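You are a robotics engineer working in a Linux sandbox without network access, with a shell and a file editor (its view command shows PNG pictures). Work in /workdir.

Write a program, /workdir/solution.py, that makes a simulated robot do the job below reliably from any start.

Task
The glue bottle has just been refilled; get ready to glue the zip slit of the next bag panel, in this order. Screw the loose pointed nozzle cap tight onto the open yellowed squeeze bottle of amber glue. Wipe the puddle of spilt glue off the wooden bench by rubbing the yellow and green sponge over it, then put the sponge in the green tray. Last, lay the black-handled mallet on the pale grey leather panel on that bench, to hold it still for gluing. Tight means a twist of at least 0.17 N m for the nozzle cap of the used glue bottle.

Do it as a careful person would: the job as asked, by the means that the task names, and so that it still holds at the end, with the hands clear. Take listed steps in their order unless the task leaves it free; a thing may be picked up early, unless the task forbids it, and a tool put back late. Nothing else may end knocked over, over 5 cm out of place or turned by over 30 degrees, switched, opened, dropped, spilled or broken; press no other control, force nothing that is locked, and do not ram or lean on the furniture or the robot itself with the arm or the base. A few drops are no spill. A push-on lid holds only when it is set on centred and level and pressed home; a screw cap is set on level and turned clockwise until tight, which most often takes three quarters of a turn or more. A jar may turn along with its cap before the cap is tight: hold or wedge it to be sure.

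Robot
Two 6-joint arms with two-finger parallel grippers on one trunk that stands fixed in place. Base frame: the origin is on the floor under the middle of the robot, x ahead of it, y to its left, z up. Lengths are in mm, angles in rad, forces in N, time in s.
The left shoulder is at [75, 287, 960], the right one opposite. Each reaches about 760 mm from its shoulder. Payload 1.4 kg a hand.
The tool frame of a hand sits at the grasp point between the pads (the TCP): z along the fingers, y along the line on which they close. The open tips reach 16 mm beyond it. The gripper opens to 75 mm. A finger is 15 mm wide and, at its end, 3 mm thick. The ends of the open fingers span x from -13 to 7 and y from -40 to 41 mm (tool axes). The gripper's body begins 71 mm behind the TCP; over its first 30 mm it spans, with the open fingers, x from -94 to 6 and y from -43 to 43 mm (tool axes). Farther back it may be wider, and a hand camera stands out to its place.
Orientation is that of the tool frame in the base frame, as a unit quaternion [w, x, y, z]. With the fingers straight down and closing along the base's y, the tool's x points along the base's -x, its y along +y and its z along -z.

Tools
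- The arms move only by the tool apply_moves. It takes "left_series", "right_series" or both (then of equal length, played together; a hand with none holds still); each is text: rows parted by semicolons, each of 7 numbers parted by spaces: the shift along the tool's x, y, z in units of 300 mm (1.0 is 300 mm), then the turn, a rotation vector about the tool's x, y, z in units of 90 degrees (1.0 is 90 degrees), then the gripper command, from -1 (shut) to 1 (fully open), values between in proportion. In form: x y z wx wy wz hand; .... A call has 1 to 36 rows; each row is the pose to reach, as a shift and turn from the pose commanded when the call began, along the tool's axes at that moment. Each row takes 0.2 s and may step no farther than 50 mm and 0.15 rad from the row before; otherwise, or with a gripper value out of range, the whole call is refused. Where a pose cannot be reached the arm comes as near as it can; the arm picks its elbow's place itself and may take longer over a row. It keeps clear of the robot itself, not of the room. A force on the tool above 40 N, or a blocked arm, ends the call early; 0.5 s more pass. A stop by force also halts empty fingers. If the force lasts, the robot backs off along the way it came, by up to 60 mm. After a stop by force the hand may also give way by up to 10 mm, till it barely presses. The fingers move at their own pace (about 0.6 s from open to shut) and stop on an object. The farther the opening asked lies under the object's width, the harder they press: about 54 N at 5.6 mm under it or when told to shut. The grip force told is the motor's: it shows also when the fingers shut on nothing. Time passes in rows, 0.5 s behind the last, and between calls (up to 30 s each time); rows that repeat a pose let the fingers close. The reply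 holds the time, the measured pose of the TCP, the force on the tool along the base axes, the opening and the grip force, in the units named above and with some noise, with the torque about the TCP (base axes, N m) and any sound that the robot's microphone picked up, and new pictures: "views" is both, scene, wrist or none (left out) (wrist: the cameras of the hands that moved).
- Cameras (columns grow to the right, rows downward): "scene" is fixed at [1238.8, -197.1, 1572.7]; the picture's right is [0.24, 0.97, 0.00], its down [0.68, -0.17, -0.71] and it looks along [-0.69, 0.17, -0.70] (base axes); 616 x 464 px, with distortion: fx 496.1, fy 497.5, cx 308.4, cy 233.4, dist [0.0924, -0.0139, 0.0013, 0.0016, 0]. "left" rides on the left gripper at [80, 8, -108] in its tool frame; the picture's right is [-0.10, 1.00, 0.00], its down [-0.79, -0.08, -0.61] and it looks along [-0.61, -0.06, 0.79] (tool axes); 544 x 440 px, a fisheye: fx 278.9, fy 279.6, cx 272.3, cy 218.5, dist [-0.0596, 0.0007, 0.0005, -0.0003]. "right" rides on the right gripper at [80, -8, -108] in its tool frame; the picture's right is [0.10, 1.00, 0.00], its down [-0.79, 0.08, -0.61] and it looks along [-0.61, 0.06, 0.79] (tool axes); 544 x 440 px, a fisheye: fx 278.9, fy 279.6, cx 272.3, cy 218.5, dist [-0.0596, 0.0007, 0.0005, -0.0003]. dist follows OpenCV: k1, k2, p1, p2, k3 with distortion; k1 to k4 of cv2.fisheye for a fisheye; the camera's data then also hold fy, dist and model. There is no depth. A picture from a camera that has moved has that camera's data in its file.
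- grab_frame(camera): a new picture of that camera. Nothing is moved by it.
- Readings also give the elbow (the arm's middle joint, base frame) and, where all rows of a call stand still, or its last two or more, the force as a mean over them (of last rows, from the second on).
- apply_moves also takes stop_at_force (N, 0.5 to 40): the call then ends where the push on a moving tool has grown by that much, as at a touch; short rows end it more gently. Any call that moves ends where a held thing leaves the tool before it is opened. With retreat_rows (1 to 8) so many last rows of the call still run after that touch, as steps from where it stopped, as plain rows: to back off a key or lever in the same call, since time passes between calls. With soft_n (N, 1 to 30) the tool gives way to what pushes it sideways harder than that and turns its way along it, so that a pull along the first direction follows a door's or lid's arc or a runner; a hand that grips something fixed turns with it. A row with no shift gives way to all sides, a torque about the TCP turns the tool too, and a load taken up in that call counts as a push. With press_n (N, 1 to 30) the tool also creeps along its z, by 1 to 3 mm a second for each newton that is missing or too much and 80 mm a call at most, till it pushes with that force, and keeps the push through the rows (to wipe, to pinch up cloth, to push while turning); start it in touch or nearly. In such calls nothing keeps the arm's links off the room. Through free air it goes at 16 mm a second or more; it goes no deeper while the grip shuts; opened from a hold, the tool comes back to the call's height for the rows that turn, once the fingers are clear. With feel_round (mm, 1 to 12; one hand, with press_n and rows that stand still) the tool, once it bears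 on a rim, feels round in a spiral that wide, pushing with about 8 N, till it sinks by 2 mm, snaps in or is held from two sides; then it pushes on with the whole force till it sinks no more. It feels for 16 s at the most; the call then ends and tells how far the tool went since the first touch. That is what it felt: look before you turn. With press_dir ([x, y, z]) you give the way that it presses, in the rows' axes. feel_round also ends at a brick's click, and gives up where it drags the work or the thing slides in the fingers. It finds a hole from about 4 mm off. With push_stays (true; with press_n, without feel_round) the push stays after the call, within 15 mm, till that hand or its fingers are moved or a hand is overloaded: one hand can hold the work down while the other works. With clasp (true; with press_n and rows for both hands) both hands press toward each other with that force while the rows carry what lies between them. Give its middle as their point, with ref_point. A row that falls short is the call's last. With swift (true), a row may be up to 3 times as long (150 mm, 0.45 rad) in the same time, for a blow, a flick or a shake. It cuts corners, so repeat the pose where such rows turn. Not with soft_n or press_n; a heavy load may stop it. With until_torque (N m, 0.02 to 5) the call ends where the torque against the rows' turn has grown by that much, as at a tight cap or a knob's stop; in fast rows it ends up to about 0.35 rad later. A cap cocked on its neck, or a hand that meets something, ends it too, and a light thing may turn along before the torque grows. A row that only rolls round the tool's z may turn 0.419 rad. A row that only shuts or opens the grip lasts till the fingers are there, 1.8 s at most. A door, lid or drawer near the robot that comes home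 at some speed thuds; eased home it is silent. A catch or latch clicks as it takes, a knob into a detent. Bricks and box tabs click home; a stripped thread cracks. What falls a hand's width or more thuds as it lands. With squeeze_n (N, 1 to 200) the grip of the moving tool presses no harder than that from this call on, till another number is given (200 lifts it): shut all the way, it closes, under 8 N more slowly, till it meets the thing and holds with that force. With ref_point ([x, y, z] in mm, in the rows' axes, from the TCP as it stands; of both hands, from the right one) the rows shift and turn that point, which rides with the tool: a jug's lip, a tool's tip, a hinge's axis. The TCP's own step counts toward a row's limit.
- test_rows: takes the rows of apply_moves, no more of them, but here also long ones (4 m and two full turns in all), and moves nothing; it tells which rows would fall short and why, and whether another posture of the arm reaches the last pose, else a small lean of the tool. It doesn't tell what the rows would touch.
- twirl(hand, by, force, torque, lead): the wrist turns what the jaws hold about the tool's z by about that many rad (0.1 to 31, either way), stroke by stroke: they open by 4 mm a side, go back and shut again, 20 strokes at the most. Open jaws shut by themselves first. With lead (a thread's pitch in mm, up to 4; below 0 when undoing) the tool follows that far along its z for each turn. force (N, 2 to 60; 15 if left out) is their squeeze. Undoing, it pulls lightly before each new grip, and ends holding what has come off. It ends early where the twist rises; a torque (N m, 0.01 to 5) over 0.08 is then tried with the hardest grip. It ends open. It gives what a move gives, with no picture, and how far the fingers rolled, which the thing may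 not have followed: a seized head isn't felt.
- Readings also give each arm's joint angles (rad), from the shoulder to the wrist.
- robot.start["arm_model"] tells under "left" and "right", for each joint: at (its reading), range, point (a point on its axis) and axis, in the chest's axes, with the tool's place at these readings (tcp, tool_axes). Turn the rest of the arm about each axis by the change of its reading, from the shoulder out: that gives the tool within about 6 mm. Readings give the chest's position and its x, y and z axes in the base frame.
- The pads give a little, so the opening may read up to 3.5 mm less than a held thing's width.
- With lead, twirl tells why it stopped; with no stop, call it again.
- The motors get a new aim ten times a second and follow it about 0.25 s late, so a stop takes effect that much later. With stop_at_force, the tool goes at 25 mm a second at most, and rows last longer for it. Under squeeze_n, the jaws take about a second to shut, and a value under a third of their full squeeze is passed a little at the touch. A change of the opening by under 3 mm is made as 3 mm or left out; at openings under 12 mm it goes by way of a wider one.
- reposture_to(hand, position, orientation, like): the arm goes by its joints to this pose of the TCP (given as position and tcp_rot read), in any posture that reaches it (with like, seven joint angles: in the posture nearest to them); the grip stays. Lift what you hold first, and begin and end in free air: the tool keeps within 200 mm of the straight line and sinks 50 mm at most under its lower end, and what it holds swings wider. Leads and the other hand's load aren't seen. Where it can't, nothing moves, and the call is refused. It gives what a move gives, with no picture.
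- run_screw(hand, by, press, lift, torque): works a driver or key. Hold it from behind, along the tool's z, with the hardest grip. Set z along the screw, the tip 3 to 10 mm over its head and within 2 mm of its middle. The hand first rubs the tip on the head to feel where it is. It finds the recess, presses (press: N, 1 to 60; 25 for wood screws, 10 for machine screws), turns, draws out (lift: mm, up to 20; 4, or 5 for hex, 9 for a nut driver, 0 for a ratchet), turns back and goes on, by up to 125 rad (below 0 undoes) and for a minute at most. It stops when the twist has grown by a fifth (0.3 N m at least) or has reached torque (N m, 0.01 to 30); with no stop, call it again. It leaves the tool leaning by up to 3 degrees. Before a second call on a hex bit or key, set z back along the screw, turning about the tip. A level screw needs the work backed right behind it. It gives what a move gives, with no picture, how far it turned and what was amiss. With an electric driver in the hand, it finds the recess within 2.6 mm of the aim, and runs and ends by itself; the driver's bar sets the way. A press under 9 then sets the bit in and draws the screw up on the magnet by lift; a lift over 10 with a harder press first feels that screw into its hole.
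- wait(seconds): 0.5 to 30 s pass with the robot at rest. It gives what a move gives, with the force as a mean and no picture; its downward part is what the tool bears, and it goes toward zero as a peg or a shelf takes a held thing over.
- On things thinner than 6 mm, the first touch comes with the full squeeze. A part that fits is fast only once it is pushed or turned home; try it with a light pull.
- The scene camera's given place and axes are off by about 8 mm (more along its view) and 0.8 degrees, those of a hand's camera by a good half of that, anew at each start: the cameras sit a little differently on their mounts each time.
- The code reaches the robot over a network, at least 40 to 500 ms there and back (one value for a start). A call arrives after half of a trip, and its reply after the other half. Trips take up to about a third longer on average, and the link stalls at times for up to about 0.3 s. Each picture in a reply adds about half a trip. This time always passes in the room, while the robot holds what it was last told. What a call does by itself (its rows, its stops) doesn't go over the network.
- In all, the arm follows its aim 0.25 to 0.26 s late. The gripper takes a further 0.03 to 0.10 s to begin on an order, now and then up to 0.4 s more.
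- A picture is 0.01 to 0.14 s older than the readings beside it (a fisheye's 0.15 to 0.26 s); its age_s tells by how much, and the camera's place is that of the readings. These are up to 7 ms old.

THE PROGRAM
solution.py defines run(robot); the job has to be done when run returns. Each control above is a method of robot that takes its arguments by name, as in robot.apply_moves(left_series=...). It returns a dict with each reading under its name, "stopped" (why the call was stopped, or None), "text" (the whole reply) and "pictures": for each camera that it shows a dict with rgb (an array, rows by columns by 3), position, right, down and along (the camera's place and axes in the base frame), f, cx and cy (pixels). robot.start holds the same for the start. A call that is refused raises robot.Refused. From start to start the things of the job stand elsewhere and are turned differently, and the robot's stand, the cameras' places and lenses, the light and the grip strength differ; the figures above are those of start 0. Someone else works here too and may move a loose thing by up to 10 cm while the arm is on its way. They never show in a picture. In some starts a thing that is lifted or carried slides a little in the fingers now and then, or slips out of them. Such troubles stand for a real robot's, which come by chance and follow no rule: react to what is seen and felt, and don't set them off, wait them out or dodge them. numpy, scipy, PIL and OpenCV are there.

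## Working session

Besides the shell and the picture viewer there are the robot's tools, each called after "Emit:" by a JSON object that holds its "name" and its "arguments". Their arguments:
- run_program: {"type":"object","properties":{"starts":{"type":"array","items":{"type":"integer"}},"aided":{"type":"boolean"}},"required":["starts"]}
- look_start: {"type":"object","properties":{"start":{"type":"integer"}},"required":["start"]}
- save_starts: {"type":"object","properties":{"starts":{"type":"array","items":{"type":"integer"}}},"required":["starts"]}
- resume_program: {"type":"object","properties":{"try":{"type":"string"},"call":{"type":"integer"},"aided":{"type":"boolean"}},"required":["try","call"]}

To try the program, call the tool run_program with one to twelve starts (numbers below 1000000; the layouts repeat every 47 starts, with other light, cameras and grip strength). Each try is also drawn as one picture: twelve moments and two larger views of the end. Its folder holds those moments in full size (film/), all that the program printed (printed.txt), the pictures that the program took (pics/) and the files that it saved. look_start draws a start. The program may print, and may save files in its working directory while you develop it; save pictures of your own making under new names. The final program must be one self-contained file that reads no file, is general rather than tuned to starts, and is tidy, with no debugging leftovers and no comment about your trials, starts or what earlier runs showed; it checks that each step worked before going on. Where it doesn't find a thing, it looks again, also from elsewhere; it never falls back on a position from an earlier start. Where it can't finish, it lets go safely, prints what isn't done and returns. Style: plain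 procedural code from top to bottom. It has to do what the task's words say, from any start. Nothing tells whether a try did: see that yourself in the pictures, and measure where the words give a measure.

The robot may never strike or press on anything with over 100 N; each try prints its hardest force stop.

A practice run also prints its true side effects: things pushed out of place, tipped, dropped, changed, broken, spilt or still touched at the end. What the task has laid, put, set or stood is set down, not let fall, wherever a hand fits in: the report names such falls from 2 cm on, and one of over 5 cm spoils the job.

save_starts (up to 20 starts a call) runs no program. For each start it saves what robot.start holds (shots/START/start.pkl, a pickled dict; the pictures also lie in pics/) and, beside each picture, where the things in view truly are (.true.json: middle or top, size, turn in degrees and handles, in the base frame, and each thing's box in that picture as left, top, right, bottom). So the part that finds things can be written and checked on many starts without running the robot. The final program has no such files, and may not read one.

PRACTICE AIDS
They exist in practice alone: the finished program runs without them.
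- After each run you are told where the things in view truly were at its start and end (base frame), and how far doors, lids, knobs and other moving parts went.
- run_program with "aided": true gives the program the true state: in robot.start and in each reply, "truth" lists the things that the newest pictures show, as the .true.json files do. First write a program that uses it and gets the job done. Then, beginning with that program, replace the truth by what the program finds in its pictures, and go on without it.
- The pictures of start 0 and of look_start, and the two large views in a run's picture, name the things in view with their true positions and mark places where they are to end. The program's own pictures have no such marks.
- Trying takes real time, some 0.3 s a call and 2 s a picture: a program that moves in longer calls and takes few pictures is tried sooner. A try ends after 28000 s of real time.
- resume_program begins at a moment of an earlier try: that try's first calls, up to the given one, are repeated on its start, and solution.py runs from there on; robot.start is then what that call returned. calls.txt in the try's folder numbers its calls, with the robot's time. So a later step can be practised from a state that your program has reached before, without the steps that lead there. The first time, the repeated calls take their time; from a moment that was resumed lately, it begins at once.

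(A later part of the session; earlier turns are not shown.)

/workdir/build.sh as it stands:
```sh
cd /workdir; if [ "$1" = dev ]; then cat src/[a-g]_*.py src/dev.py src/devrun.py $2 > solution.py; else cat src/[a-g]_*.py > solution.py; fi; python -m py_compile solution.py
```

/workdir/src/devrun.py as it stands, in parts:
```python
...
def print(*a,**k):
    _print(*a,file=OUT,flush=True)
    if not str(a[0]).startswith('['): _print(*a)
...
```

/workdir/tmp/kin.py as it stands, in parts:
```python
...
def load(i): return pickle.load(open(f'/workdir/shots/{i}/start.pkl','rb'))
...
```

```bash
cd /workdir && mkdir -p old/src11 && cp src/*.py old/src11/ && grep -H "check_on" runs/0[3-5]*/out.txt | awk '{for(i=1;i<=NF;i++) if($i=="->"){ if($(i+1)>25) print substr($0,1,150)}}' | head -40; sh build.sh && python tmp/lint.py; awk 'length>120' solution.py; md5sum solution.py; ls runs | sed 's/.*_start//' | sort -n | tail -5
```

```text
runs/046_start297/out.txt:[16] check_on [cap] [view(right,True), view(scene,True)] -> 86.01 cap!-0.34/0.23 bot=0.39/0.61 tra=0.59 pan=0.86 spo=0.83 ma
runs/046_start297/out.txt:[36] check_on [bottle] [view(right,True), view(scene,True)] -> 81.72 bot!-0.09/0.28 tra=0.58 pan=0.86 spo=0.83 mal=0.57/0.77
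runs/046_start297/out.txt:[60] check_on [bottle] [view(left,True), view(scene,True)] -> 82.43 bot!-0.09/0.30 tra=0.56 pan=0.87 spo=0.83 mal=0.61/0.74 
runs/046_start297/out.txt:[164] check_on [sponge] [view(left,True), view(scene,True)] -> 96.65 spo!-0.08 bot=0.36/0.71 tra=0.68 pan=0.87 mal=0.69/0.79
runs/046_start297/out.txt:[257] check_on [tray] [view(left,True), view(scene,True)] -> 117.81 tra!0.16 bot=0.36/0.74 pan=0.83 mal=0.67/0.77 | tra:0.73
runs/046_start297/out.txt:[311] check_on [panel] [view(right,True), view(scene,True)] -> 76.55 pan!0.12 bot=0.29/0.73 tra!0.46 | pan:0.86/1.00 tra:0.6
runs/046_start299/out.txt:[20] check_on [cap] [view(right,True), view(scene,True)] -> 62.38 cap!-0.34/0.22 bot=0.37/0.69 tra=0.78 pan=0.89 spo=0.92 ma
runs/046_start299/out.txt:[40] check_on [bottle] [view(right,True), view(scene,True)] -> 61.10 bot!-0.13/0.36 tra=0.77 pan=0.91 spo=0.91 mal=0.64/0.78
runs/046_start299/out.txt:[64] check_on [bottle] [view(left,True), view(scene,True)] -> 74.57 bot!0.03/0.25 tra=0.79 pan=0.91 spo=0.92 mal=0.49/0.70 |
runs/046_start299/out.txt:[167] check_on [sponge] [view(left,True), view(scene,True)] -> 88.07 spo!-0.05 bot=0.37/0.77 tra=0.73 pan=0.91 mal=0.63/0.75
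runs/046_start299/out.txt:[248] check_on [tray] [view(left,True), view(scene,True)] -> 77.96 tra!0.23 bot=0.38/0.76 pan=0.89 mal=0.64/0.78 | tra:0.77/
runs/046_start299/out.txt:[268] check_on [mallet] [view(right,True), view(scene,True)] -> 89.97 mal!0.05/0.31 bot=0.35/0.73 tra=0.79 pan=0.88 | mal:0.
runs/046_start307/out.txt:[20] check_on [cap] [view(right,True), view(scene,True)] -> 90.51 cap!-0.34/0.17 bot=0.36/0.78 tra=0.93 pan=0.89 spo=0.93 ma
runs/046_start307/out.txt:[40] check_on [bottle] [view(right,True), view(scene,True)] -> 93.87 bot!0.04/0.34 tra=0.89 pan=0.90 spo=0.92 mal=0.54/0.84 
runs/046_start307/out.txt:[64] check_on [bottle] [view(left,True), view(scene,True)] -> 83.23 bot!-0.05/0.28 tra=0.93 pan=0.89 spo=0.93 mal=0.50/0.76 
runs/046_start307/out.txt:[176] check_on [sponge] [view(left,True), view(scene,True)] -> 98.91 spo!-0.06 bot=0.36/0.76 tra=0.89 pan=0.90 mal=0.52/0.82
runs/046_start307/out.txt:[267] check_on [tray] [view(left,True), view(scene,True)] -> 79.09 tra!0.23 bot=0.36/0.77 pan=0.89 mal=0.53/0.84 | tra:0.84/
runs/046_start307/out.txt:[287] check_on [mallet] [view(right,True), view(scene,True)] -> 101.49 mal!-0.01/0.28 bot=0.35/0.75 tra=0.94 pan=0.89 | mal:
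runs/046_start307/out.txt:[306] check_on [panel] [view(right,True), view(scene,True)] -> 81.78 pan!0.07 bot=0.17/0.83 tra=0.94 | pan:0.89/1.00 now P([
runs/046_start315/out.txt:[16] check_on [cap] [view(right,True), view(scene,True)] -> 98.11 cap!-0.17/0.22 bot=0.38/0.77 tra=0.64 pan=0.90 spo=0.86 ma
runs/046_start315/out.txt:[36] check_on [bottle] [view(right,True), view(scene,True)] -> 93.05 bot!0.03/0.35 tra=0.60 pan=0.91 spo=0.91 mal=0.53/0.78 
runs/046_start315/out.txt:[60] check_on [bottle] [view(left,True), view(scene,True)] -> 75.16 bot!-0.12/0.28 tra=0.64 pan=0.91 spo=0.93 mal=0.48/0.73 
runs/046_start315/out.txt:[166] check_on [sponge] [view(left,True), view(scene,True)] -> 78.19 spo!-0.17 bot=0.33/0.79 tra=0.64 pan=0.89 mal=0.51/0.75
runs/046_start315/out.txt:[231] check_on [tray] [view(left,True), view(scene,True)] -> 109.40 tra!0.15 bot=0.32/0.79 pan=0.91 mal=0.52/0.79 | tra:0.70
runs/046_start315/out.txt:[251] check_on [mallet] [view(right,True), view(scene,True)] -> 82.57 mal!-0.02/0.24 bot!0.06/0.00 tra=0.60 pan=0.91 | mal:0
runs/046_start315/out.txt:[270] check_on [panel] [view(right,True), view(scene,True)] -> 98.31 pan!0.01 bot=0.25/0.77 tra=0.54 | pan:0.89/1.00 now P([
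runs/046_start323/out.txt:[16] check_on [cap] [view(right,True), view(scene,True)] -> 81.03 cap!-0.33/0.27 bot=0.54/0.56 tra!0.49 pan=0.87 spo=0.81 ma
runs/046_start323/out.txt:[37] check_on [bottle] [view(right,True), view(scene,True)] -> 81.98 bot!-0.01/0.25 tra!0.38 pan=0.89 spo!0.35 mal=0.66/0.81
runs/046_start323/out.txt:[61] check_on [bottle] [view(left,True), view(scene,True)] -> 76.42 bot!0.00/0.25 tra!0.07 pan=0.83 spo!0.11 mal=0.57/0.74 |
runs/046_start323/out.txt:[163] check_on [sponge] [view(left,True), view(scene,True)] -> 76.73 spo!-0.04 bot=0.37/0.82 tra=0.53 pan=0.88 mal=0.66/0.81
runs/046_start323/out.txt:[244] check_on [tray] [view(left,True), view(scene,True)] -> 81.35 tra!0.20 bot=0.37/0.83 pan=0.84 mal=0.66/0.80 | tra:0.69/
runs/046_start323/out.txt:[264] check_on [mallet] [view(right,True), view(scene,True)] -> 102.61 mal!-0.02/0.29 bot=0.41/0.70 tra!0.36 pan=0.83 | mal:
runs/046_start325/out.txt:[16] check_on [cap] [view(right,True), view(scene,True)] -> 63.76 cap!-0.34/0.25 bot=0.31/0.70 tra=0.64 pan=0.90 spo=0.90 ma
runs/046_start325/out.txt:[36] check_on [bottle] [view(right,True), view(scene,True)] -> 90.16 bot!0.03/0.36 tra=0.61 pan=0.89 spo=0.89 mal=0.57/0.79 
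runs/046_start325/out.txt:[60] check_on [bottle] [view(left,True), view(scene,True)] -> 62.71 bot!0.11/0.38 tra=0.62 pan=0.89 spo=0.90 mal=0.45/0.71 |
runs/046_start325/out.txt:[172] check_on [sponge] [view(left,True), view(scene,True)] -> 107.54 spo!-0.11 bot=0.34/0.74 tra=0.72 pan=0.89 mal=0.56/0.7
runs/046_start325/out.txt:[253] check_on [tray] [view(left,True), view(scene,True)] -> 119.53 tra!0.08 bot=0.30/0.78 pan=0.88 mal=0.57/0.80 | tra:0.67
runs/046_start325/out.txt:[273] check_on [mallet] [view(right,True), view(scene,True)] -> 105.37 mal!0.01/0.29 bot=0.24/0.77 tra=0.58 pan=0.89 | mal:0
runs/046_start325/out.txt:[292] check_on [panel] [view(right,True), view(scene,True)] -> 103.19 pan!0.10 bot=0.33/0.80 tra=0.60 | pan:0.89/1.00 now P(
runs/048_start521/out.txt:[184] check_on [sponge] [view(left,True), view(scene,True)] -> 58.65 spo!-0.01 bot=0.21/0.79 tra=0.55 pan=0.92 mal=0.65/0.79
attrs never read set()
dccf822d7d6b606bb9b04ef62f216fd1  solution.py
752
779
783
785
792
```

Emit:
{"name": "run_program", "arguments": {"starts": [1001,1002,1003,1004,1005,1006]}}

```text
start 1001: the program ran to its end; ended at 803 s after 457 calls; force stops 0; side effects: sponge was laid on the spill, not wiped over it; picture: runs/057_start1001/film.png
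truly, at the start (base frame, mm): used glue bottle middle [456.0, -46.0, 819.0], turned 175.0 degrees; sponge middle [418.0, 196.0, 776.0]; tray for finished tags top [575.0, 428.0, 763.0], turned 50.0 degrees; two-faced mallet middle [618.0, -212.0, 772.0], turned -129.0 degrees; top panel of the left pile middle [650.0, 64.0, 763.0], its own corners [[611.0, 179.0, 764.0], [549.0, -3.0, 762.0], [674.0, -46.0, 763.0], [736.0, 136.0, 762.0]], 100% lying open; nozzle cap of the used glue bottle middle [440.0, -260.0, 793.0], turned -90.0 degrees
truly, at the end (base frame, mm): used glue bottle middle [466.0, -71.0, 819.0], turned 143.0 degrees; sponge middle [418.0, 196.0, 776.0]; tray for finished tags top [575.0, 428.0, 763.0], turned 50.0 degrees; two-faced mallet middle [618.0, -212.0, 772.0], turned -129.0 degrees; top panel of the left pile middle [650.0, 64.0, 763.0], its own corners [[611.0, 179.0, 764.0], [549.0, -3.0, 762.0], [674.0, -46.0, 763.0], [736.0, 136.0, 762.0]], 100% lying open; tray for finished tags middle [575.0, 428.0, 772.0], turned 50.0 degrees; glue brush middle [485.0, -676.0, 765.0], turned -87.0 degrees; nozzle cap of the used glue bottle middle [466.0, -71.0, 898.0], turned -174.0 degrees; lid of the glue pot middle [510.0, -750.0, 818.0], turned -90.0 degrees; glue pot middle [510.0, -750.0, 791.0], turned -90.0 degrees; nozzle cap of the new glue bottle middle [650.0, -750.0, 898.0], turned -70.0 degrees; blunt bone folder middle [770.0, -529.0, 763.0], turned -78.0 degrees; crepe rubber block middle [690.0, -670.0, 769.0], turned -70.0 degrees; pencil middle [730.0, 460.0, 764.0], turned -80.0 degrees; new glue bottle middle [650.0, -750.0, 819.0], turned -70.0 degrees
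the cap is not seen on the bottle; trying again
the cap is not seen on the bottle; trying again
the cap is not seen on the bottle; trying again
the cap is not seen on the bottle; trying again
the cap is not seen on the bottle; giving up
Stopped because the cap is not seen on the bottle. Not done: screwing the cap tight, wiping up the glue, putting the sponge in the tray, laying the mallet on the panel.

start 1002: the program ran to its end; ended at 558 s after 334 calls; force stops 0; side effects: none; picture: runs/057_start1002/film.png
truly, at the start (base frame, mm): used glue bottle middle [396.0, -253.0, 819.0], turned 55.0 degrees; sponge middle [406.0, 107.0, 776.0]; tray for finished tags top [528.0, 293.0, 763.0], turned 77.0 degrees; two-faced mallet middle [680.0, -283.0, 772.0], turned -177.0 degrees; top panel of the left pile middle [650.0, -36.0, 761.0], its own corners [[611.0, 79.0, 762.0], [549.0, -103.0, 761.0], [674.0, -146.0, 761.0], [736.0, 36.0, 761.0]], 100% lying open; nozzle cap of the used glue bottle middle [440.0, -360.0, 793.0], turned -90.0 degrees; tray for finished tags middle [528.0, 293.0, 772.0], turned 77.0 degrees
truly, at the end (base frame, mm): used glue bottle middle [395.0, -257.0, 819.0], turned 49.0 degrees; sponge middle [538.0, 291.0, 780.0]; tray for finished tags top [528.0, 293.0, 763.0], turned 77.0 degrees; two-faced mallet middle [640.0, 1.0, 773.0], turned 161.0 degrees; top panel of the left pile middle [652.0, -36.0, 761.0], its own corners [[612.0, 79.0, 761.0], [550.0, -102.0, 761.0], [676.0, -145.0, 761.0], [738.0, 36.0, 761.0]], 100% lying open; nozzle cap of the used glue bottle middle [395.0, -257.0, 898.0], turned -156.0 degrees; tray for finished tags middle [528.0, 293.0, 772.0], turned 77.0 degrees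; glue brush middle [485.0, -776.0, 765.0], turned -87.0 degrees; pencil middle [730.0, 360.0, 764.0], turned -80.0 degrees
truly, parts that move: drying fan speed dial turns from 0 (shut) to 120 (open) degrees: 0 at the start, 0 to 0 on the way, 0 at the end
the right arm stopped: stopped in row 8 (right hand): the held thing left the tool; the commanded pose is now the measured one; trying again
Done: cap tight, spill wiped, sponge in the tray, mallet on the panel.

start 1003: the program ran to its end; ended at 584 s after 297 calls; force stops 0; side effects: none; picture: runs/057_start1003/film.png
truly, at the start (base frame, mm): used glue bottle middle [473.0, -219.0, 819.0], turned -108.0 degrees; sponge middle [410.0, 93.0, 776.0]; tray for finished tags top [502.0, 337.0, 763.0], turned -83.0 degrees; two-faced mallet middle [488.0, -517.0, 772.0], turned -4.0 degrees; top panel of the left pile middle [600.0, -36.0, 763.0], its own corners [[561.0, 79.0, 764.0], [499.0, -103.0, 762.0], [624.0, -146.0, 763.0], [686.0, 36.0, 762.0]], 100% lying open; nozzle cap of the used glue bottle middle [390.0, -360.0, 793.0], turned -90.0 degrees; tray for finished tags middle [502.0, 337.0, 772.0], turned -83.0 degrees
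truly, at the end (base frame, mm): used glue bottle middle [471.0, -222.0, 819.0], turned -107.0 degrees; sponge middle [500.0, 335.0, 780.0]; tray for finished tags top [502.0, 337.0, 763.0], turned -83.0 degrees; two-faced mallet middle [593.0, -5.0, 773.0], turned 161.0 degrees; top panel of the left pile middle [600.0, -37.0, 761.0], its own corners [[561.0, 77.0, 761.0], [498.0, -103.0, 761.0], [623.0, -147.0, 761.0], [686.0, 35.0, 761.0]], 100% lying open; nozzle cap of the used glue bottle middle [471.0, -222.0, 898.0], turned -147.0 degrees; tray for finished tags middle [502.0, 337.0, 772.0], turned -83.0 degrees; pencil middle [680.0, 360.0, 764.0], turned -80.0 degrees; glue brush middle [435.0, -776.0, 765.0], turned -87.0 degrees; blunt bone folder middle [720.0, -629.0, 763.0], turned -78.0 degrees; rubber stamp middle [770.0, 360.0, 799.0], turned -85.0 degrees; lid of the glue pot middle [460.0, -850.0, 818.0], turned -90.0 degrees
truly, parts that move: drying fan speed dial turns from 0 (shut) to 120 (open) degrees: 0 at the start, 0 to 0 on the way, 0 at the end; drying fan vanes turns from 0 (shut) to 180 (open) degrees: 0 at the start, 0 to 0 on the way, 0 at the end
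Done: cap tight, spill wiped, sponge in the tray, mallet on the panel.

start 1004: the program ran to its end; ended at 599 s after 342 calls; force stops 0; side effects: none; picture: runs/057_start1004/film.png
truly, at the start (base frame, mm): used glue bottle middle [431.0, -133.0, 819.0], turned -123.0 degrees; sponge middle [416.0, 247.0, 776.0]; tray for finished tags top [534.0, 437.0, 763.0], turned 16.0 degrees; two-faced mallet middle [613.0, -198.0, 772.0], turned 160.0 degrees; top panel of the left pile middle [600.0, 64.0, 763.0], its own corners [[561.0, 179.0, 764.0], [499.0, -3.0, 762.0], [624.0, -46.0, 763.0], [686.0, 136.0, 762.0]], 100% lying open; nozzle cap of the used glue bottle middle [390.0, -260.0, 793.0], turned -90.0 degrees; glue brush middle [435.0, -676.0, 765.0], turned -87.0 degrees; lid of the glue pot middle [460.0, -750.0, 818.0], turned -90.0 degrees; glue pot middle [460.0, -750.0, 791.0], turned -90.0 degrees; steel star stamp middle [430.0, -819.0, 767.0], turned -90.0 degrees
truly, at the end (base frame, mm): used glue bottle middle [433.0, -134.0, 819.0], turned -125.0 degrees; sponge middle [534.0, 438.0, 780.0]; tray for finished tags top [534.0, 437.0, 763.0], turned 16.0 degrees; two-faced mallet middle [592.0, 98.0, 773.0], turned 161.0 degrees; top panel of the left pile middle [601.0, 64.0, 761.0], its own corners [[562.0, 178.0, 761.0], [500.0, -3.0, 761.0], [625.0, -46.0, 761.0], [687.0, 136.0, 761.0]], 100% lying open; tray for finished tags middle [534.0, 437.0, 772.0], turned 16.0 degrees; nozzle cap of the used glue bottle middle [433.0, -134.0, 898.0], turned -148.0 degrees; glue brush middle [435.0, -676.0, 765.0], turned -87.0 degrees; lid of the glue pot middle [460.0, -750.0, 818.0], turned -90.0 degrees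; glue pot middle [460.0, -750.0, 791.0], turned -90.0 degrees; pencil middle [680.0, 460.0, 764.0], turned -80.0 degrees; nozzle cap of the new glue bottle middle [600.0, -750.0, 898.0], turned -70.0 degrees; blunt bone folder middle [720.0, -529.0, 763.0], turned -78.0 degrees; crepe rubber block middle [640.0, -670.0, 769.0], turned -70.0 degrees; new glue bottle middle [600.0, -750.0, 819.0], turned -70.0 degrees; pad of work tickets middle [730.0, 285.0, 763.0], turned -84.0 degrees
the right arm stopped: stopped in row 9 (right hand): the held thing left the tool; the commanded pose is now the measured one; trying again
Done: cap tight, spill wiped, sponge in the tray, mallet on the panel.

start 1005: the program ran to its end; ended at 586 s after 283 calls; force stops 0; side effects: none; picture: runs/057_start1005/film.png
truly, at the start (base frame, mm): used glue bottle middle [405.0, -124.0, 819.0], turned 126.0 degrees; sponge middle [400.0, 129.0, 776.0]; tray for finished tags top [588.0, 349.0, 763.0], turned 84.0 degrees; two-faced mallet middle [579.0, -247.0, 772.0], turned -156.0 degrees; top panel of the left pile middle [650.0, 14.0, 763.0], its own corners [[611.0, 128.0, 764.0], [549.0, -53.0, 762.0], [674.0, -96.0, 763.0], [736.0, 86.0, 762.0]], 100% lying open; nozzle cap of the used glue bottle middle [440.0, -310.0, 793.0], turned -90.0 degrees; glue brush middle [485.0, -726.0, 765.0], turned -87.0 degrees; lid of the glue pot middle [510.0, -800.0, 818.0], turned -90.0 degrees
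truly, at the end (base frame, mm): used glue bottle middle [405.0, -124.0, 819.0], turned 124.0 degrees; sponge middle [586.0, 345.0, 780.0]; tray for finished tags top [588.0, 349.0, 763.0], turned 84.0 degrees; two-faced mallet middle [641.0, 50.0, 773.0], turned 161.0 degrees; top panel of the left pile middle [651.0, 14.0, 761.0], its own corners [[611.0, 129.0, 761.0], [549.0, -53.0, 761.0], [674.0, -96.0, 761.0], [737.0, 86.0, 761.0]], 100% lying open; tray for finished tags middle [588.0, 349.0, 772.0], turned 84.0 degrees; nozzle cap of the used glue bottle middle [405.0, -124.0, 898.0], turned -142.0 degrees; glue brush middle [485.0, -726.0, 765.0], turned -87.0 degrees; lid of the glue pot middle [510.0, -800.0, 818.0], turned -90.0 degrees; pencil middle [730.0, 410.0, 764.0], turned -80.0 degrees; glue pot middle [510.0, -800.0, 791.0], turned -90.0 degrees
truly, parts that move: drying fan speed dial turns from 0 (shut) to 120 (open) degrees: 0 at the start, 0 to 0 on the way, 0 at the end
Done: cap tight, spill wiped, sponge in the tray, mallet on the panel.

start 1006: the program ran to its end; ended at 505 s after 270 calls; force stops 0; side effects: none; picture: runs/057_start1006/film.png
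truly, at the start (base frame, mm): used glue bottle middle [470.0, -226.0, 819.0], turned 92.0 degrees; sponge middle [403.0, 73.0, 776.0]; tray for finished tags top [523.0, 254.0, 763.0], turned 13.0 degrees; two-faced mallet middle [668.0, -372.0, 772.0], turned 100.0 degrees; top panel of the left pile middle [600.0, -36.0, 763.0], its own corners [[561.0, 79.0, 764.0], [499.0, -103.0, 762.0], [624.0, -146.0, 763.0], [686.0, 36.0, 762.0]], 100% lying open; nozzle cap of the used glue bottle middle [390.0, -360.0, 793.0], turned -90.0 degrees; tray for finished tags middle [523.0, 254.0, 772.0], turned 13.0 degrees
truly, at the end (base frame, mm): used glue bottle middle [470.0, -228.0, 819.0], turned 91.0 degrees; sponge middle [522.0, 254.0, 780.0]; tray for finished tags top [523.0, 254.0, 763.0], turned 13.0 degrees; two-faced mallet middle [594.0, -2.0, 773.0], turned 161.0 degrees; top panel of the left pile middle [601.0, -36.0, 761.0], its own corners [[561.0, 78.0, 761.0], [500.0, -104.0, 761.0], [626.0, -146.0, 761.0], [686.0, 36.0, 761.0]], 100% lying open; nozzle cap of the used glue bottle middle [470.0, -228.0, 898.0], turned -148.0 degrees; tray for finished tags middle [523.0, 254.0, 772.0], turned 13.0 degrees; pencil middle [680.0, 360.0, 764.0], turned -80.0 degrees; glue brush middle [435.0, -776.0, 765.0], turned -87.0 degrees; blunt bone folder middle [720.0, -629.0, 763.0], turned -78.0 degrees; rubber stamp middle [770.0, 360.0, 799.0], turned -85.0 degrees
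truly, parts that move: drying fan speed dial turns from 0 (shut) to 120 (open) degrees: 0 at the start, 0 to 0 on the way, 0 at the end
Done: cap tight, spill wiped, sponge in the tray, mallet on the panel.
```

View /workdir/runs/057_start1001/film.png

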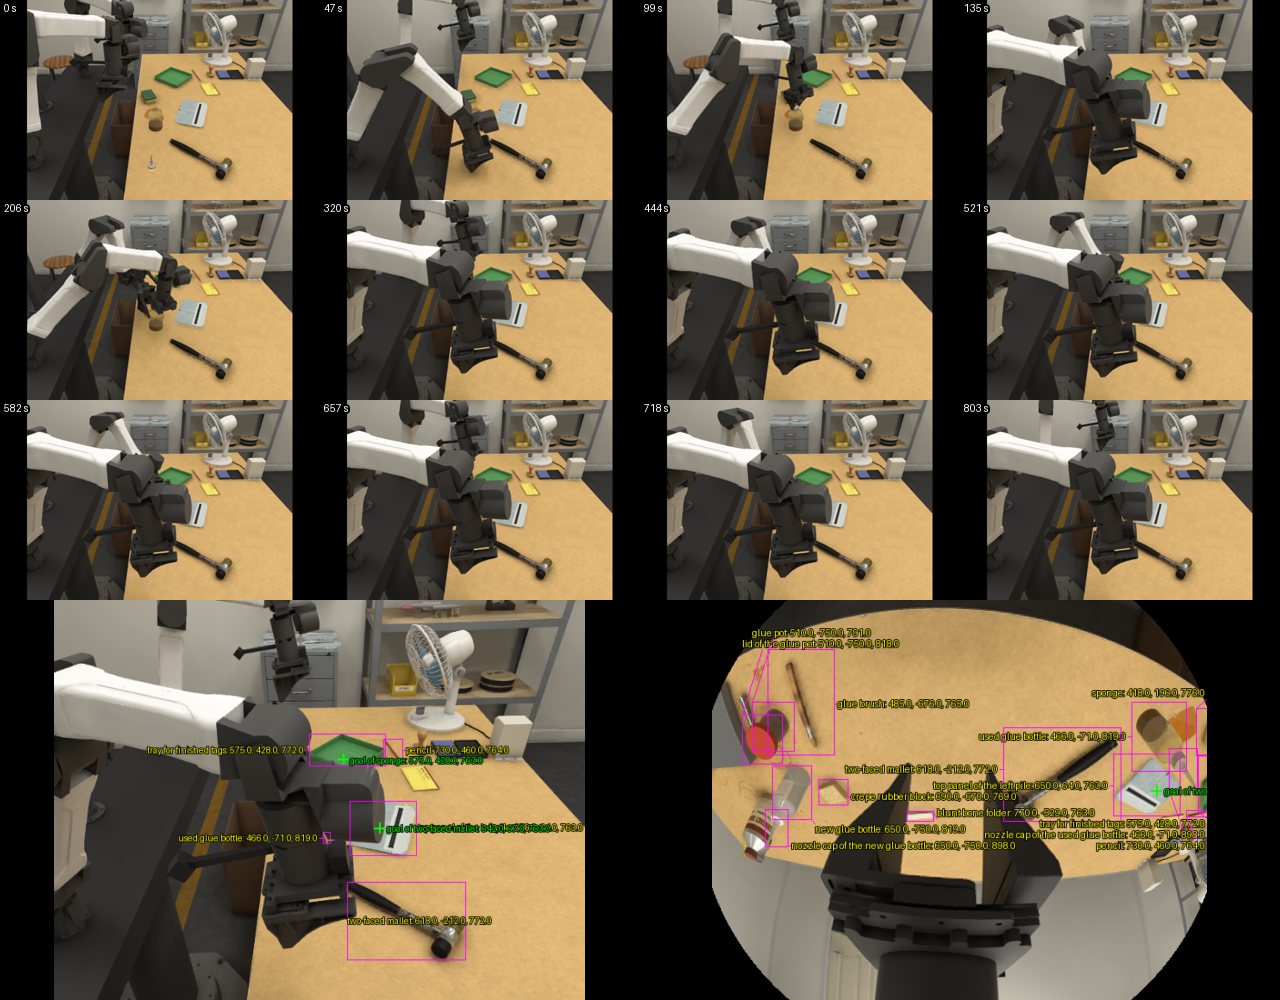

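```bash
cd /workdir && ls runs/057_start1001/pics | grep png | tr '\n' ' '; grep -n "grab_frame" runs/057_start1001/calls.txt | cut -c1-100 | tr '\n' ';' | head -c 5000; sed -n 1,5p runs/057_start1001/calls.txt | cut -c1-200
```

```text
000_left.png 000_right.png 000_scene.png 002_left.png 005_left.png 007_left.png 010_right.png 012_right.png 015_right.png 020_right.png 021_scene.png 024_right.png 025_scene.png 034_right.png 039_right.png 040_scene.png 043_right.png 072_right.png 084_left.png 085_scene.png 090_left.png 091_scene.png 104_right.png 105_scene.png 228_left.png 229_scene.png 238_left.png 240_left.png 242_left.png 244_right.png 246_right.png 249_right.png 250_scene.png 254_left.png 255_scene.png 259_left.png 260_scene.png 270_right.png 271_scene.png 310_left.png 311_scene.png 319_left.png 321_left.png 324_left.png 326_right.png 328_right.png 330_right.png 331_scene.png 335_left.png 336_scene.png 340_left.png 341_scene.png 349_left.png 351_left.png 353_left.png 356_right.png 358_right.png 360_right.png 361_scene.png 365_left.png 366_scene.png 370_left.png 371_scene.png 381_right.png 382_scene.png 417_left.png 418_scene.png 426_left.png 428_left.png 430_left.png 432_right.png 434_right.png 437_right.png 438_scene.png 442_left.png 443_scene.png 447_left.png 448_scene.png 458_right.png 459_scene.png 490_left.png 491_scene.png 2:2 3.2 s grab_frame;4:4 6.4 s grab_frame;6:6 10.2 s grab_frame;8:8 13.6 s grab_frame;10:10 16.3 s grab_frame;12:12 20.3 s grab_frame;15:15 37.6 s grab_frame;16:16 38.1 s grab_frame;19:19 40.9 s grab_frame;20:20 41.4 s grab_frame;28:28 49.7 s grab_frame;32:32 62.8 s grab_frame;33:33 63.2 s grab_frame;36:36 66.2 s grab_frame;60:60 90.7 s grab_frame;69:69 118.4 s grab_frame;70:70 118.8 s grab_frame;74:74 126.4 s grab_frame;75:75 126.6 s grab_frame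;86:86 148.0 s grab_frame;87:87 148.7 s grab_frame;197:197 319.6 s grab_frame;198:198 320.2 s grab_frame;206:206 338.3 s grab_frame;208:208 341.9 s grab_frame;210:210 346.2 s grab_frame;212:212 350.7 s grab_frame;214:214 354.2 s grab_frame;216:216 358.9 s grab_frame;217:217 359.6 s grab_frame;221:221 373.3 s grab_frame;222:222 373.6 s grab_frame;226:226 381.4 s grab_frame;227:227 381.6 s grab_frame;237:237 399.1 s grab_frame;238:238 399.7 s grab_frame;275:275 458.9 s grab_frame;276:276 459.6 s grab_frame;284:284 477.9 s grab_frame;286:286 481.5 s grab_frame;288:288 485.8 s grab_frame;290:290 490.3 s grab_frame;292:292 493.9 s grab_frame;294:294 498.5 s grab_frame;295:295 499.2 s grab_frame;299:299 512.3 s grab_frame;300:300 512.7 s grab_frame;304:304 520.7 s grab_frame;305:305 520.8 s grab_frame;313:313 539.9 s grab_frame;315:315 543.5 s grab_frame;317:317 547.8 s grab_frame;319:319 552.4 s grab_frame;321:321 555.7 s grab_frame;323:323 560.3 s grab_frame;324:324 561.0 s grab_frame;328:328 574.0 s grab_frame;329:329 574.4 s grab_frame;333:333 582.2 s grab_frame;334:334 582.4 s grab_frame;344:344 600.0 s grab_frame;345:345 600.6 s grab_frame;379:379 656.7 s grab_frame;380:380 657.3 s grab_frame;388:388 675.2 s grab_frame;390:390 678.9 s grab_frame;392:392 683.0 s grab_frame;394:394 687.5 s grab_frame;396:396 691.0 s grab_frame;398:398 695.6 s grab_frame;399:399 696.2 s grab_frame;403:403 710.1 s grab_frame;404:404 710.5 s grab_frame;408:408 717.9 s grab_frame;409:409 718.1 s grab_frame;419:419 736.5 s grab_frame;420:420 737.1 s grab_frame;450:450 788.9 s grab_frame;451:451 789.4 s grab_frame;1 3.1 s apply_moves
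2 3.2 s grab_frame
3 6.3 s apply_moves
4 6.4 s grab_frame
5 10.1 s apply_moves
```

```bash
cd /workdir && python - <<'E'
import cv2,numpy as np,json
d='runs/057_start1001/pics/'
ims=[]
for n in ('228_left','310_left','340_left','335_left','259_left','341_scene'):
    im=cv2.resize(cv2.imread(d+n+'.png'),(544,440)); cv2.putText(im,n,(4,14),0,0.5,(0,0,255),1); ims.append(im)
cv2.imwrite('tmp/m.png',np.vstack([np.hstack(ims[:3]),np.hstack(ims[3:])]))
print(json.load(open(d+'000_scene.json')))
import glob
P=[]
for f in sorted(glob.glob('runs/*/pics/000_scene.json'))+sorted(glob.glob('shots/*/pics/*scene.json')):
    j=json.load(open(f)); P.append((tuple(np.round(j['position'],-1)),f.split('/')[1]))
P=sorted(set(P)); 
import collections
print(len(P)); A=np.array([p[0] for p in P]); print(A.min(0),A.max(0))
for p in P:
    if p[0][0]<800 : print(p)
E
```

```text
{'position': [468.7, -754.2, 1412.4], 'right': [0.9997, -0.0248, 0.0], 'down': [-0.014, -0.5658, -0.8244], 'along': [0.0204, 0.8242, -0.566], 'f': 477.5, 'cx': 308.4, 'cy': 233.4, 'fy': 478.9, 'dist': [0.0924, -0.0139, 0.0013, 0.0016, 0], 'model': 'radial', 'age_s': 0.037}
245
[ 270. -950. 1410.] [1750.  910. 2100.]
((np.float64(270.0), np.float64(860.0), np.float64(1480.0)), '016_start96')
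((np.float64(280.0), np.float64(790.0), np.float64(1530.0)), '46')
((np.float64(320.0), np.float64(890.0), np.float64(1460.0)), '51')
((np.float64(330.0), np.float64(740.0), np.float64(1470.0)), '026_start53')
((np.float64(330.0), np.float64(740.0), np.float64(1470.0)), '53')
((np.float64(440.0), np.float64(910.0), np.float64(1410.0)), '23')
((np.float64(460.0), np.float64(530.0), np.float64(1730.0)), '034_start301')
((np.float64(460.0), np.float64(750.0), np.float64(1530.0)), '016_start100')
((np.float64(470.0), np.float64(-750.0), np.float64(1410.0)), '057_start1001')
((np.float64(500.0), np.float64(-570.0), np.float64(1750.0)), '016_start101')
((np.float64(510.0), np.float64(-610.0), np.float64(1770.0)), '044_start340')
((np.float64(510.0), np.float64(650.0), np.float64(1730.0)), '034_start305')
((np.float64(600.0), np.float64(630.0), np.float64(1730.0)), '016_start102')
((np.float64(620.0), np.float64(-950.0), np.float64(1480.0)), '16')
((np.float64(620.0), np.float64(-790.0), np.float64(1610.0)), '045_start323')
((np.float64(620.0), np.float64(-790.0), np.float64(1610.0)), '046_start323')
((np.float64(620.0), np.float64(-610.0), np.float64(1680.0)), '047_start476')
((np.float64(630.0), np.float64(-650.0), np.float64(1690.0)), '047_start473')
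((np.float64(650.0), np.float64(-910.0), np.float64(1560.0)), '029_start263')
((np.float64(690.0), np.float64(-720.0), np.float64(1730.0)), '053_start733')
((np.float64(690.0), np.float64(500.0), np.float64(1700.0)), '45')
((np.float64(710.0), np.float64(-570.0), np.float64(1760.0)), '026_start58')
((np.float64(710.0), np.float64(-570.0), np.float64(1760.0)), '58')
((np.float64(720.0), np.float64(-580.0), np.float64(1650.0)), '020_start5')
((np.float64(720.0), np.float64(-580.0), np.float64(1650.0)), '025_start5')
((np.float64(720.0), np.float64(-580.0), np.float64(1650.0)), '5')
((np.float64(740.0), np.float64(-660.0), np.float64(1570.0)), '016_start99')
((np.float64(750.0), np.float64(-640.0), np.float64(1640.0)), '033_start367')
((np.float64(750.0), np.float64(580.0), np.float64(1700.0)), '038_start316')
((np.float64(750.0), np.float64(580.0), np.float64(1700.0)), '052_start316')
((np.float64(750.0), np.float64(620.0), np.float64(1730.0)), '14')
((np.float64(760.0), np.float64(570.0), np.float64(1690.0)), '032_start302')
((np.float64(770.0), np.float64(-460.0), np.float64(1690.0)), '033_start343')
((np.float64(770.0), np.float64(-460.0), np.float64(1690.0)), '044_start343')
((np.float64(780.0), np.float64(-790.0), np.float64(1420.0)), '15')
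((np.float64(780.0), np.float64(-790.0), np.float64(1610.0)), '9')
((np.float64(780.0), np.float64(-570.0), np.float64(1620.0)), '17')
((np.float64(780.0), np.float64(-540.0), np.float64(1670.0)), '1')
((np.float64(790.0), np.float64(450.0), np.float64(1800.0)), '8')
((np.float64(790.0), np.float64(530.0), np.float64(1700.0)), '029_start257')
```

View /workdir/tmp/m.png

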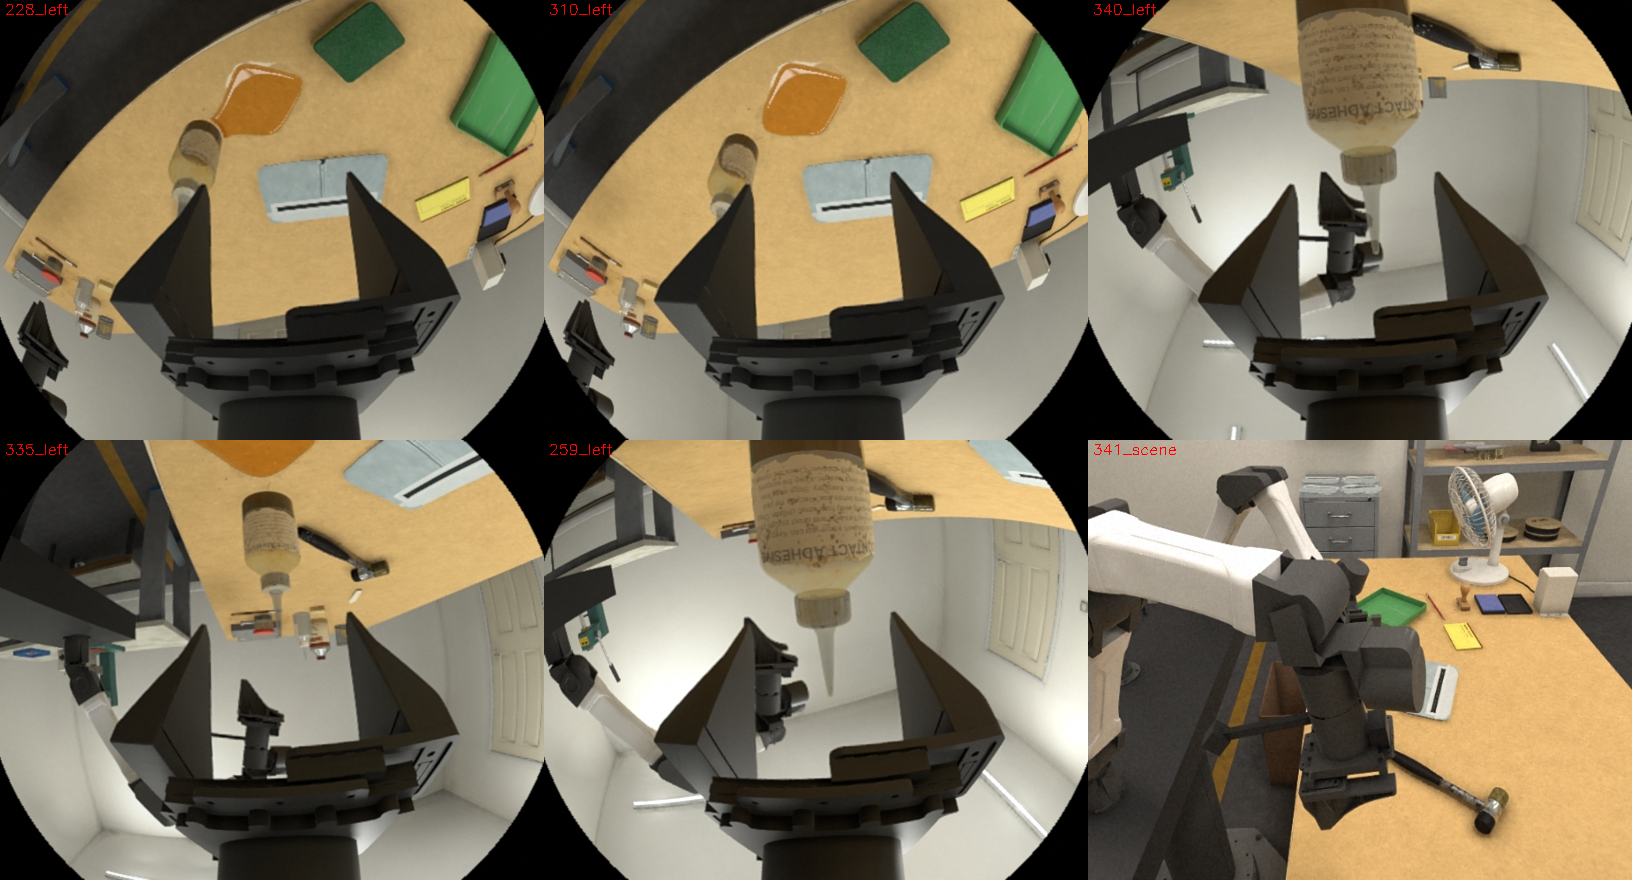

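```bash
cd /workdir && python - <<'E'
import pickle,glob,numpy as np
for d in sorted(glob.glob('/workdir/runs/05[1-6]*_start*/')):
    try: L=pickle.load(open(d+'log.pkl','rb'))
    except Exception: continue
    n=len(L['calls'])
    print(d.split('/')[-2],[(x[1],None if x[5] is None else (round(x[5]['score'],2),round(x[5]['fit'],2),round(x[5]['seen'],2))) for x in L['looks'] if x[0]==n])
E
cat src/dev.py; cat src/hook4.py
```

```text
051_start470 [('panel', (np.float32(0.69), 1.0, np.float32(0.95))), ('mallet', (np.float32(0.61), np.float32(0.76), np.float32(0.92)))]
051_start486 [('panel', (np.float32(0.73), 1.0, np.float32(0.95))), ('mallet', (np.float32(0.7), np.float32(0.81), np.float32(0.92)))]
051_start488 [('panel', (np.float32(0.7), 1.0, np.float32(0.95))), ('mallet', (np.float32(0.59), np.float32(0.79), np.float32(0.91)))]
051_start498 []
051_start499 [('panel', (np.float32(0.69), 1.0, np.float32(0.93))), ('mallet', (np.float32(0.56), np.float32(0.79), np.float32(0.9)))]
051_start662 [('panel', (np.float32(0.74), 1.0, np.float32(0.95))), ('mallet', (np.float32(0.67), np.float32(0.78), np.float32(0.92)))]
052_start307 [('panel', (np.float32(0.72), 1.0, np.float32(0.95))), ('mallet', (np.float32(0.69), np.float32(0.78), np.float32(0.92)))]
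052_start313 [('panel', (np.float32(0.71), 1.0, np.float32(0.95))), ('mallet', (np.float32(0.6), np.float32(0.75), np.float32(0.92)))]
052_start316 [('panel', (np.float32(0.71), 1.0, np.float32(0.95))), ('mallet', (np.float32(0.7), np.float32(0.8), np.float32(0.92)))]
052_start319 [('panel', (np.float32(0.72), 1.0, np.float32(0.95))), ('mallet', (np.float32(0.63), np.float32(0.77), np.float32(0.93)))]
052_start472 [('panel', (np.float32(0.71), 1.0, np.float32(0.94))), ('mallet', (np.float32(0.59), np.float32(0.73), np.float32(0.91)))]
052_start498 [('panel', (np.float32(0.71), 1.0, np.float32(0.95))), ('mallet', (np.float32(0.68), np.float32(0.78), np.float32(0.92)))]
053_start707 [('panel', (np.float32(0.72), 1.0, np.float32(0.94))), ('mallet', (np.float32(0.62), np.float32(0.74), np.float32(0.91)))]
053_start711 [('panel', (np.float32(0.73), 1.0, np.float32(0.95))), ('mallet', (np.float32(0.66), np.float32(0.74), np.float32(0.92)))]
053_start715 [('panel', (np.float32(0.75), 1.0, np.float32(0.95))), ('mallet', (np.float32(0.66), np.float32(0.77), np.float32(0.92)))]
053_start718 [('panel', (np.float32(0.74), 1.0, np.float32(0.95))), ('mallet', (np.float32(0.67), np.float32(0.79), np.float32(0.92)))]
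053_start727 [('panel', (np.float32(0.72), 1.0, np.float32(0.95))), ('mallet', (np.float32(0.66), np.float32(0.74), np.float32(0.92)))]
053_start733 [('panel', (np.float32(0.68), 1.0, np.float32(0.94))), ('mallet', (np.float32(0.61), np.float32(0.81), np.float32(0.9)))]
054_start713 [('panel', (np.float32(0.71), 1.0, np.float32(0.95))), ('mallet', (np.float32(0.6), np.float32(0.78), np.float32(0.92)))]
054_start714 [('panel', (np.float32(0.68), 1.0, np.float32(0.94))), ('mallet', (np.float32(0.55), np.float32(0.76), np.float32(0.91)))]
054_start728 [('panel', (np.float32(0.74), 1.0, np.float32(0.95))), ('mallet', (np.float32(0.66), np.float32(0.76), np.float32(0.92)))]
054_start731 [('panel', (np.float32(0.74), 1.0, np.float32(0.93))), ('mallet', (np.float32(0.64), np.float32(0.79), np.float32(0.9)))]
054_start732 [('panel', (np.float32(0.69), 1.0, np.float32(0.94))), ('mallet', (np.float32(0.63), np.float32(0.76), np.float32(0.91)))]
054_start745 [('panel', (np.float32(0.7), 1.0, np.float32(0.95))), ('mallet', (np.float32(0.64), np.float32(0.73), np.float32(0.92)))]
055_start705 [('panel', (np.float32(0.65), 1.0, np.float32(0.94))), ('mallet', (np.float32(0.58), np.float32(0.74), np.float32(0.91)))]
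055_start719 [('panel', (np.float32(0.7), 1.0, np.float32(0.95))), ('mallet', (np.float32(0.58), np.float32(0.75), np.float32(0.92)))]
055_start734 [('panel', (np.float32(0.71), 1.0, np.float32(0.92))), ('mallet', (np.float32(0.62), np.float32(0.82), np.float32(0.89)))]
055_start736 [('panel', (np.float32(0.71), 1.0, np.float32(0.95))), ('mallet', (np.float32(0.63), np.float32(0.77), np.float32(0.92)))]
055_start738 [('panel', (np.float32(0.71), 1.0, np.float32(0.94))), ('mallet', (np.float32(0.66), np.float32(0.8), np.float32(0.91)))]
055_start742 [('panel', (np.float32(0.66), 1.0, np.float32(0.95))), ('mallet', (np.float32(0.7), np.float32(0.75), np.float32(0.92)))]
056_start734 [('panel', (np.float32(0.7), 1.0, np.float32(0.92))), ('mallet', (np.float32(0.59), np.float32(0.83), np.float32(0.89)))]
056_start752 [('panel', (np.float32(0.73), 1.0, np.float32(0.95))), ('mallet', (np.float32(0.62), np.float32(0.75), np.float32(0.92)))]
056_start779 [('panel', (np.float32(0.7), 1.0, np.float32(0.94))), ('mallet', (np.float32(0.63), np.float32(0.78), np.float32(0.91)))]
056_start783 [('panel', (np.float32(0.71), 1.0, np.float32(0.95))), ('mallet', (np.float32(0.67), np.float32(0.79), np.float32(0.92)))]
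056_start785 [('panel', (np.float32(0.72), 1.0, np.float32(0.95))), ('mallet', (np.float32(0.68), np.float32(0.78), np.float32(0.92)))]
056_start792 [('panel', (np.float32(0.71), 1.0, np.float32(0.95))), ('mallet', (np.float32(0.62), np.float32(0.75), np.float32(0.92)))]


# ---- dev
import pickle, time as _t
np.set_printoptions(precision=2,suppress=True,linewidth=170)
CALLS=[]; VIEWS=[]
class Spy:
    def __init__(s,r): s.r=r; s.start=r.start; s.Refused=r.Refused
    def __getattr__(s,n):
        f=getattr(s.r,n)
        def g(**k):
            o=f(**k); CALLS.append((n,k,o)); return o
        return g
_mv=make_view
def make_view(p,n):
    v=_mv(p,n); v.call=len(CALLS); v.told=(v.p,v.R); VIEWS.append(v)
    if len(VIEWS)>20:
        for k in ('kinds','red','yellow','light','colour','free','wood'): vars(VIEWS[-12]).pop(k,None)
    return v
def dump():
    keep=('name','rgb','p','R','fx','fy','cx','cy','dist','fisheye','located','q','call','support','told','bodies')
    pickle.dump(dict(start=world.robot.start,calls=CALLS,views=[{k:getattr(v,k) for k in keep if hasattr(v,k)} for v in VIEWS],arms=world.arms,looks=globals().get("LOOKS_LOG"),grain=world.grain,weight=world.weight),open('log.pkl','wb'))
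def thing(name):
    return [t for t in world.robot.start['truth'] if t['name'].startswith(name) and 'centre' in t][0]
def deg(R,R0=None): return np.degrees(rotvec(R@(FINGERS_DOWN if R0 is None else R0).T))
def tr(name):
    return [t for t in world.read['truth'] if t['name'].startswith(name) and 'centre' in t]
def st(arm,tag='',name=None):
    p,R=tool_pose(arm); r=world.read; n=arm.name
    print(len(CALLS),tag,(p-[0,0,760]).round(1),'z',R[:,2].round(2),'op',r[n+'_opening'],'F',r[n+'_wrist_force'],'T',r[n+'_torque'],*[(t['centre'],t.get('yaw'),t.get('tilt')) for t in (tr(name) if name else [])])
RNG=None; SPOILT=set()
def spoil(name,tag):
    global RNG
    if (name,tag) in SPOILT: return
    SPOILT.add((name,tag))
    if RNG is None: RNG=np.random.default_rng(int(abs(world.robot.start['left_position'][0]*100+world.robot.start['pictures']['scene']['position'][0]*10)))
    t=world.things[name]
    for _ in range(300):
        pl=make_place(t.xy+RNG.uniform(60,100)*heading(RNG.uniform(0,7)),t.yaw+RNG.uniform(-.6,.6)*bool(SYMMETRY[name]))
        fp=footprint(name,pl); fp=np.vstack([fp,pl.xy]+[(a+b)/2 for a in fp for b in fp])
        if fp[:,0].min()<320: continue
        if name=='panel' and pl.xy[0]>700: continue
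        if name in('bottle','cap','sponge') and pl.xy[0]>520: continue
        if name=='tray' and pl.xy[0]>620: continue
        if name in('bottle','cap','sponge') and cdist(fp,world.puddle).min()<10: continue
        if all(outside(spin(fp-o.xy,-o.yaw),BLOCKS[o.name]).min()>15 for o in world.things.values() if o is not t and not (o.name=='cap' and capped())): break
    else:
        say('SPOIL none',name); return
    say('SPOIL',name,tag,fmt(t),'->',fmt(pl)); move_to(t,pl)
_take=take
def take(arm,name,choose): spoil(name,'take'); return _take(arm,name,choose)
_co=carry_over
def carry_over(arm,onto,*a): spoil(onto,'onto'); return _co(arm,onto,*a)
_hb=hold_bottle
def hold_bottle(arm,o): spoil('bottle','hold'); return _hb(arm,o)
```

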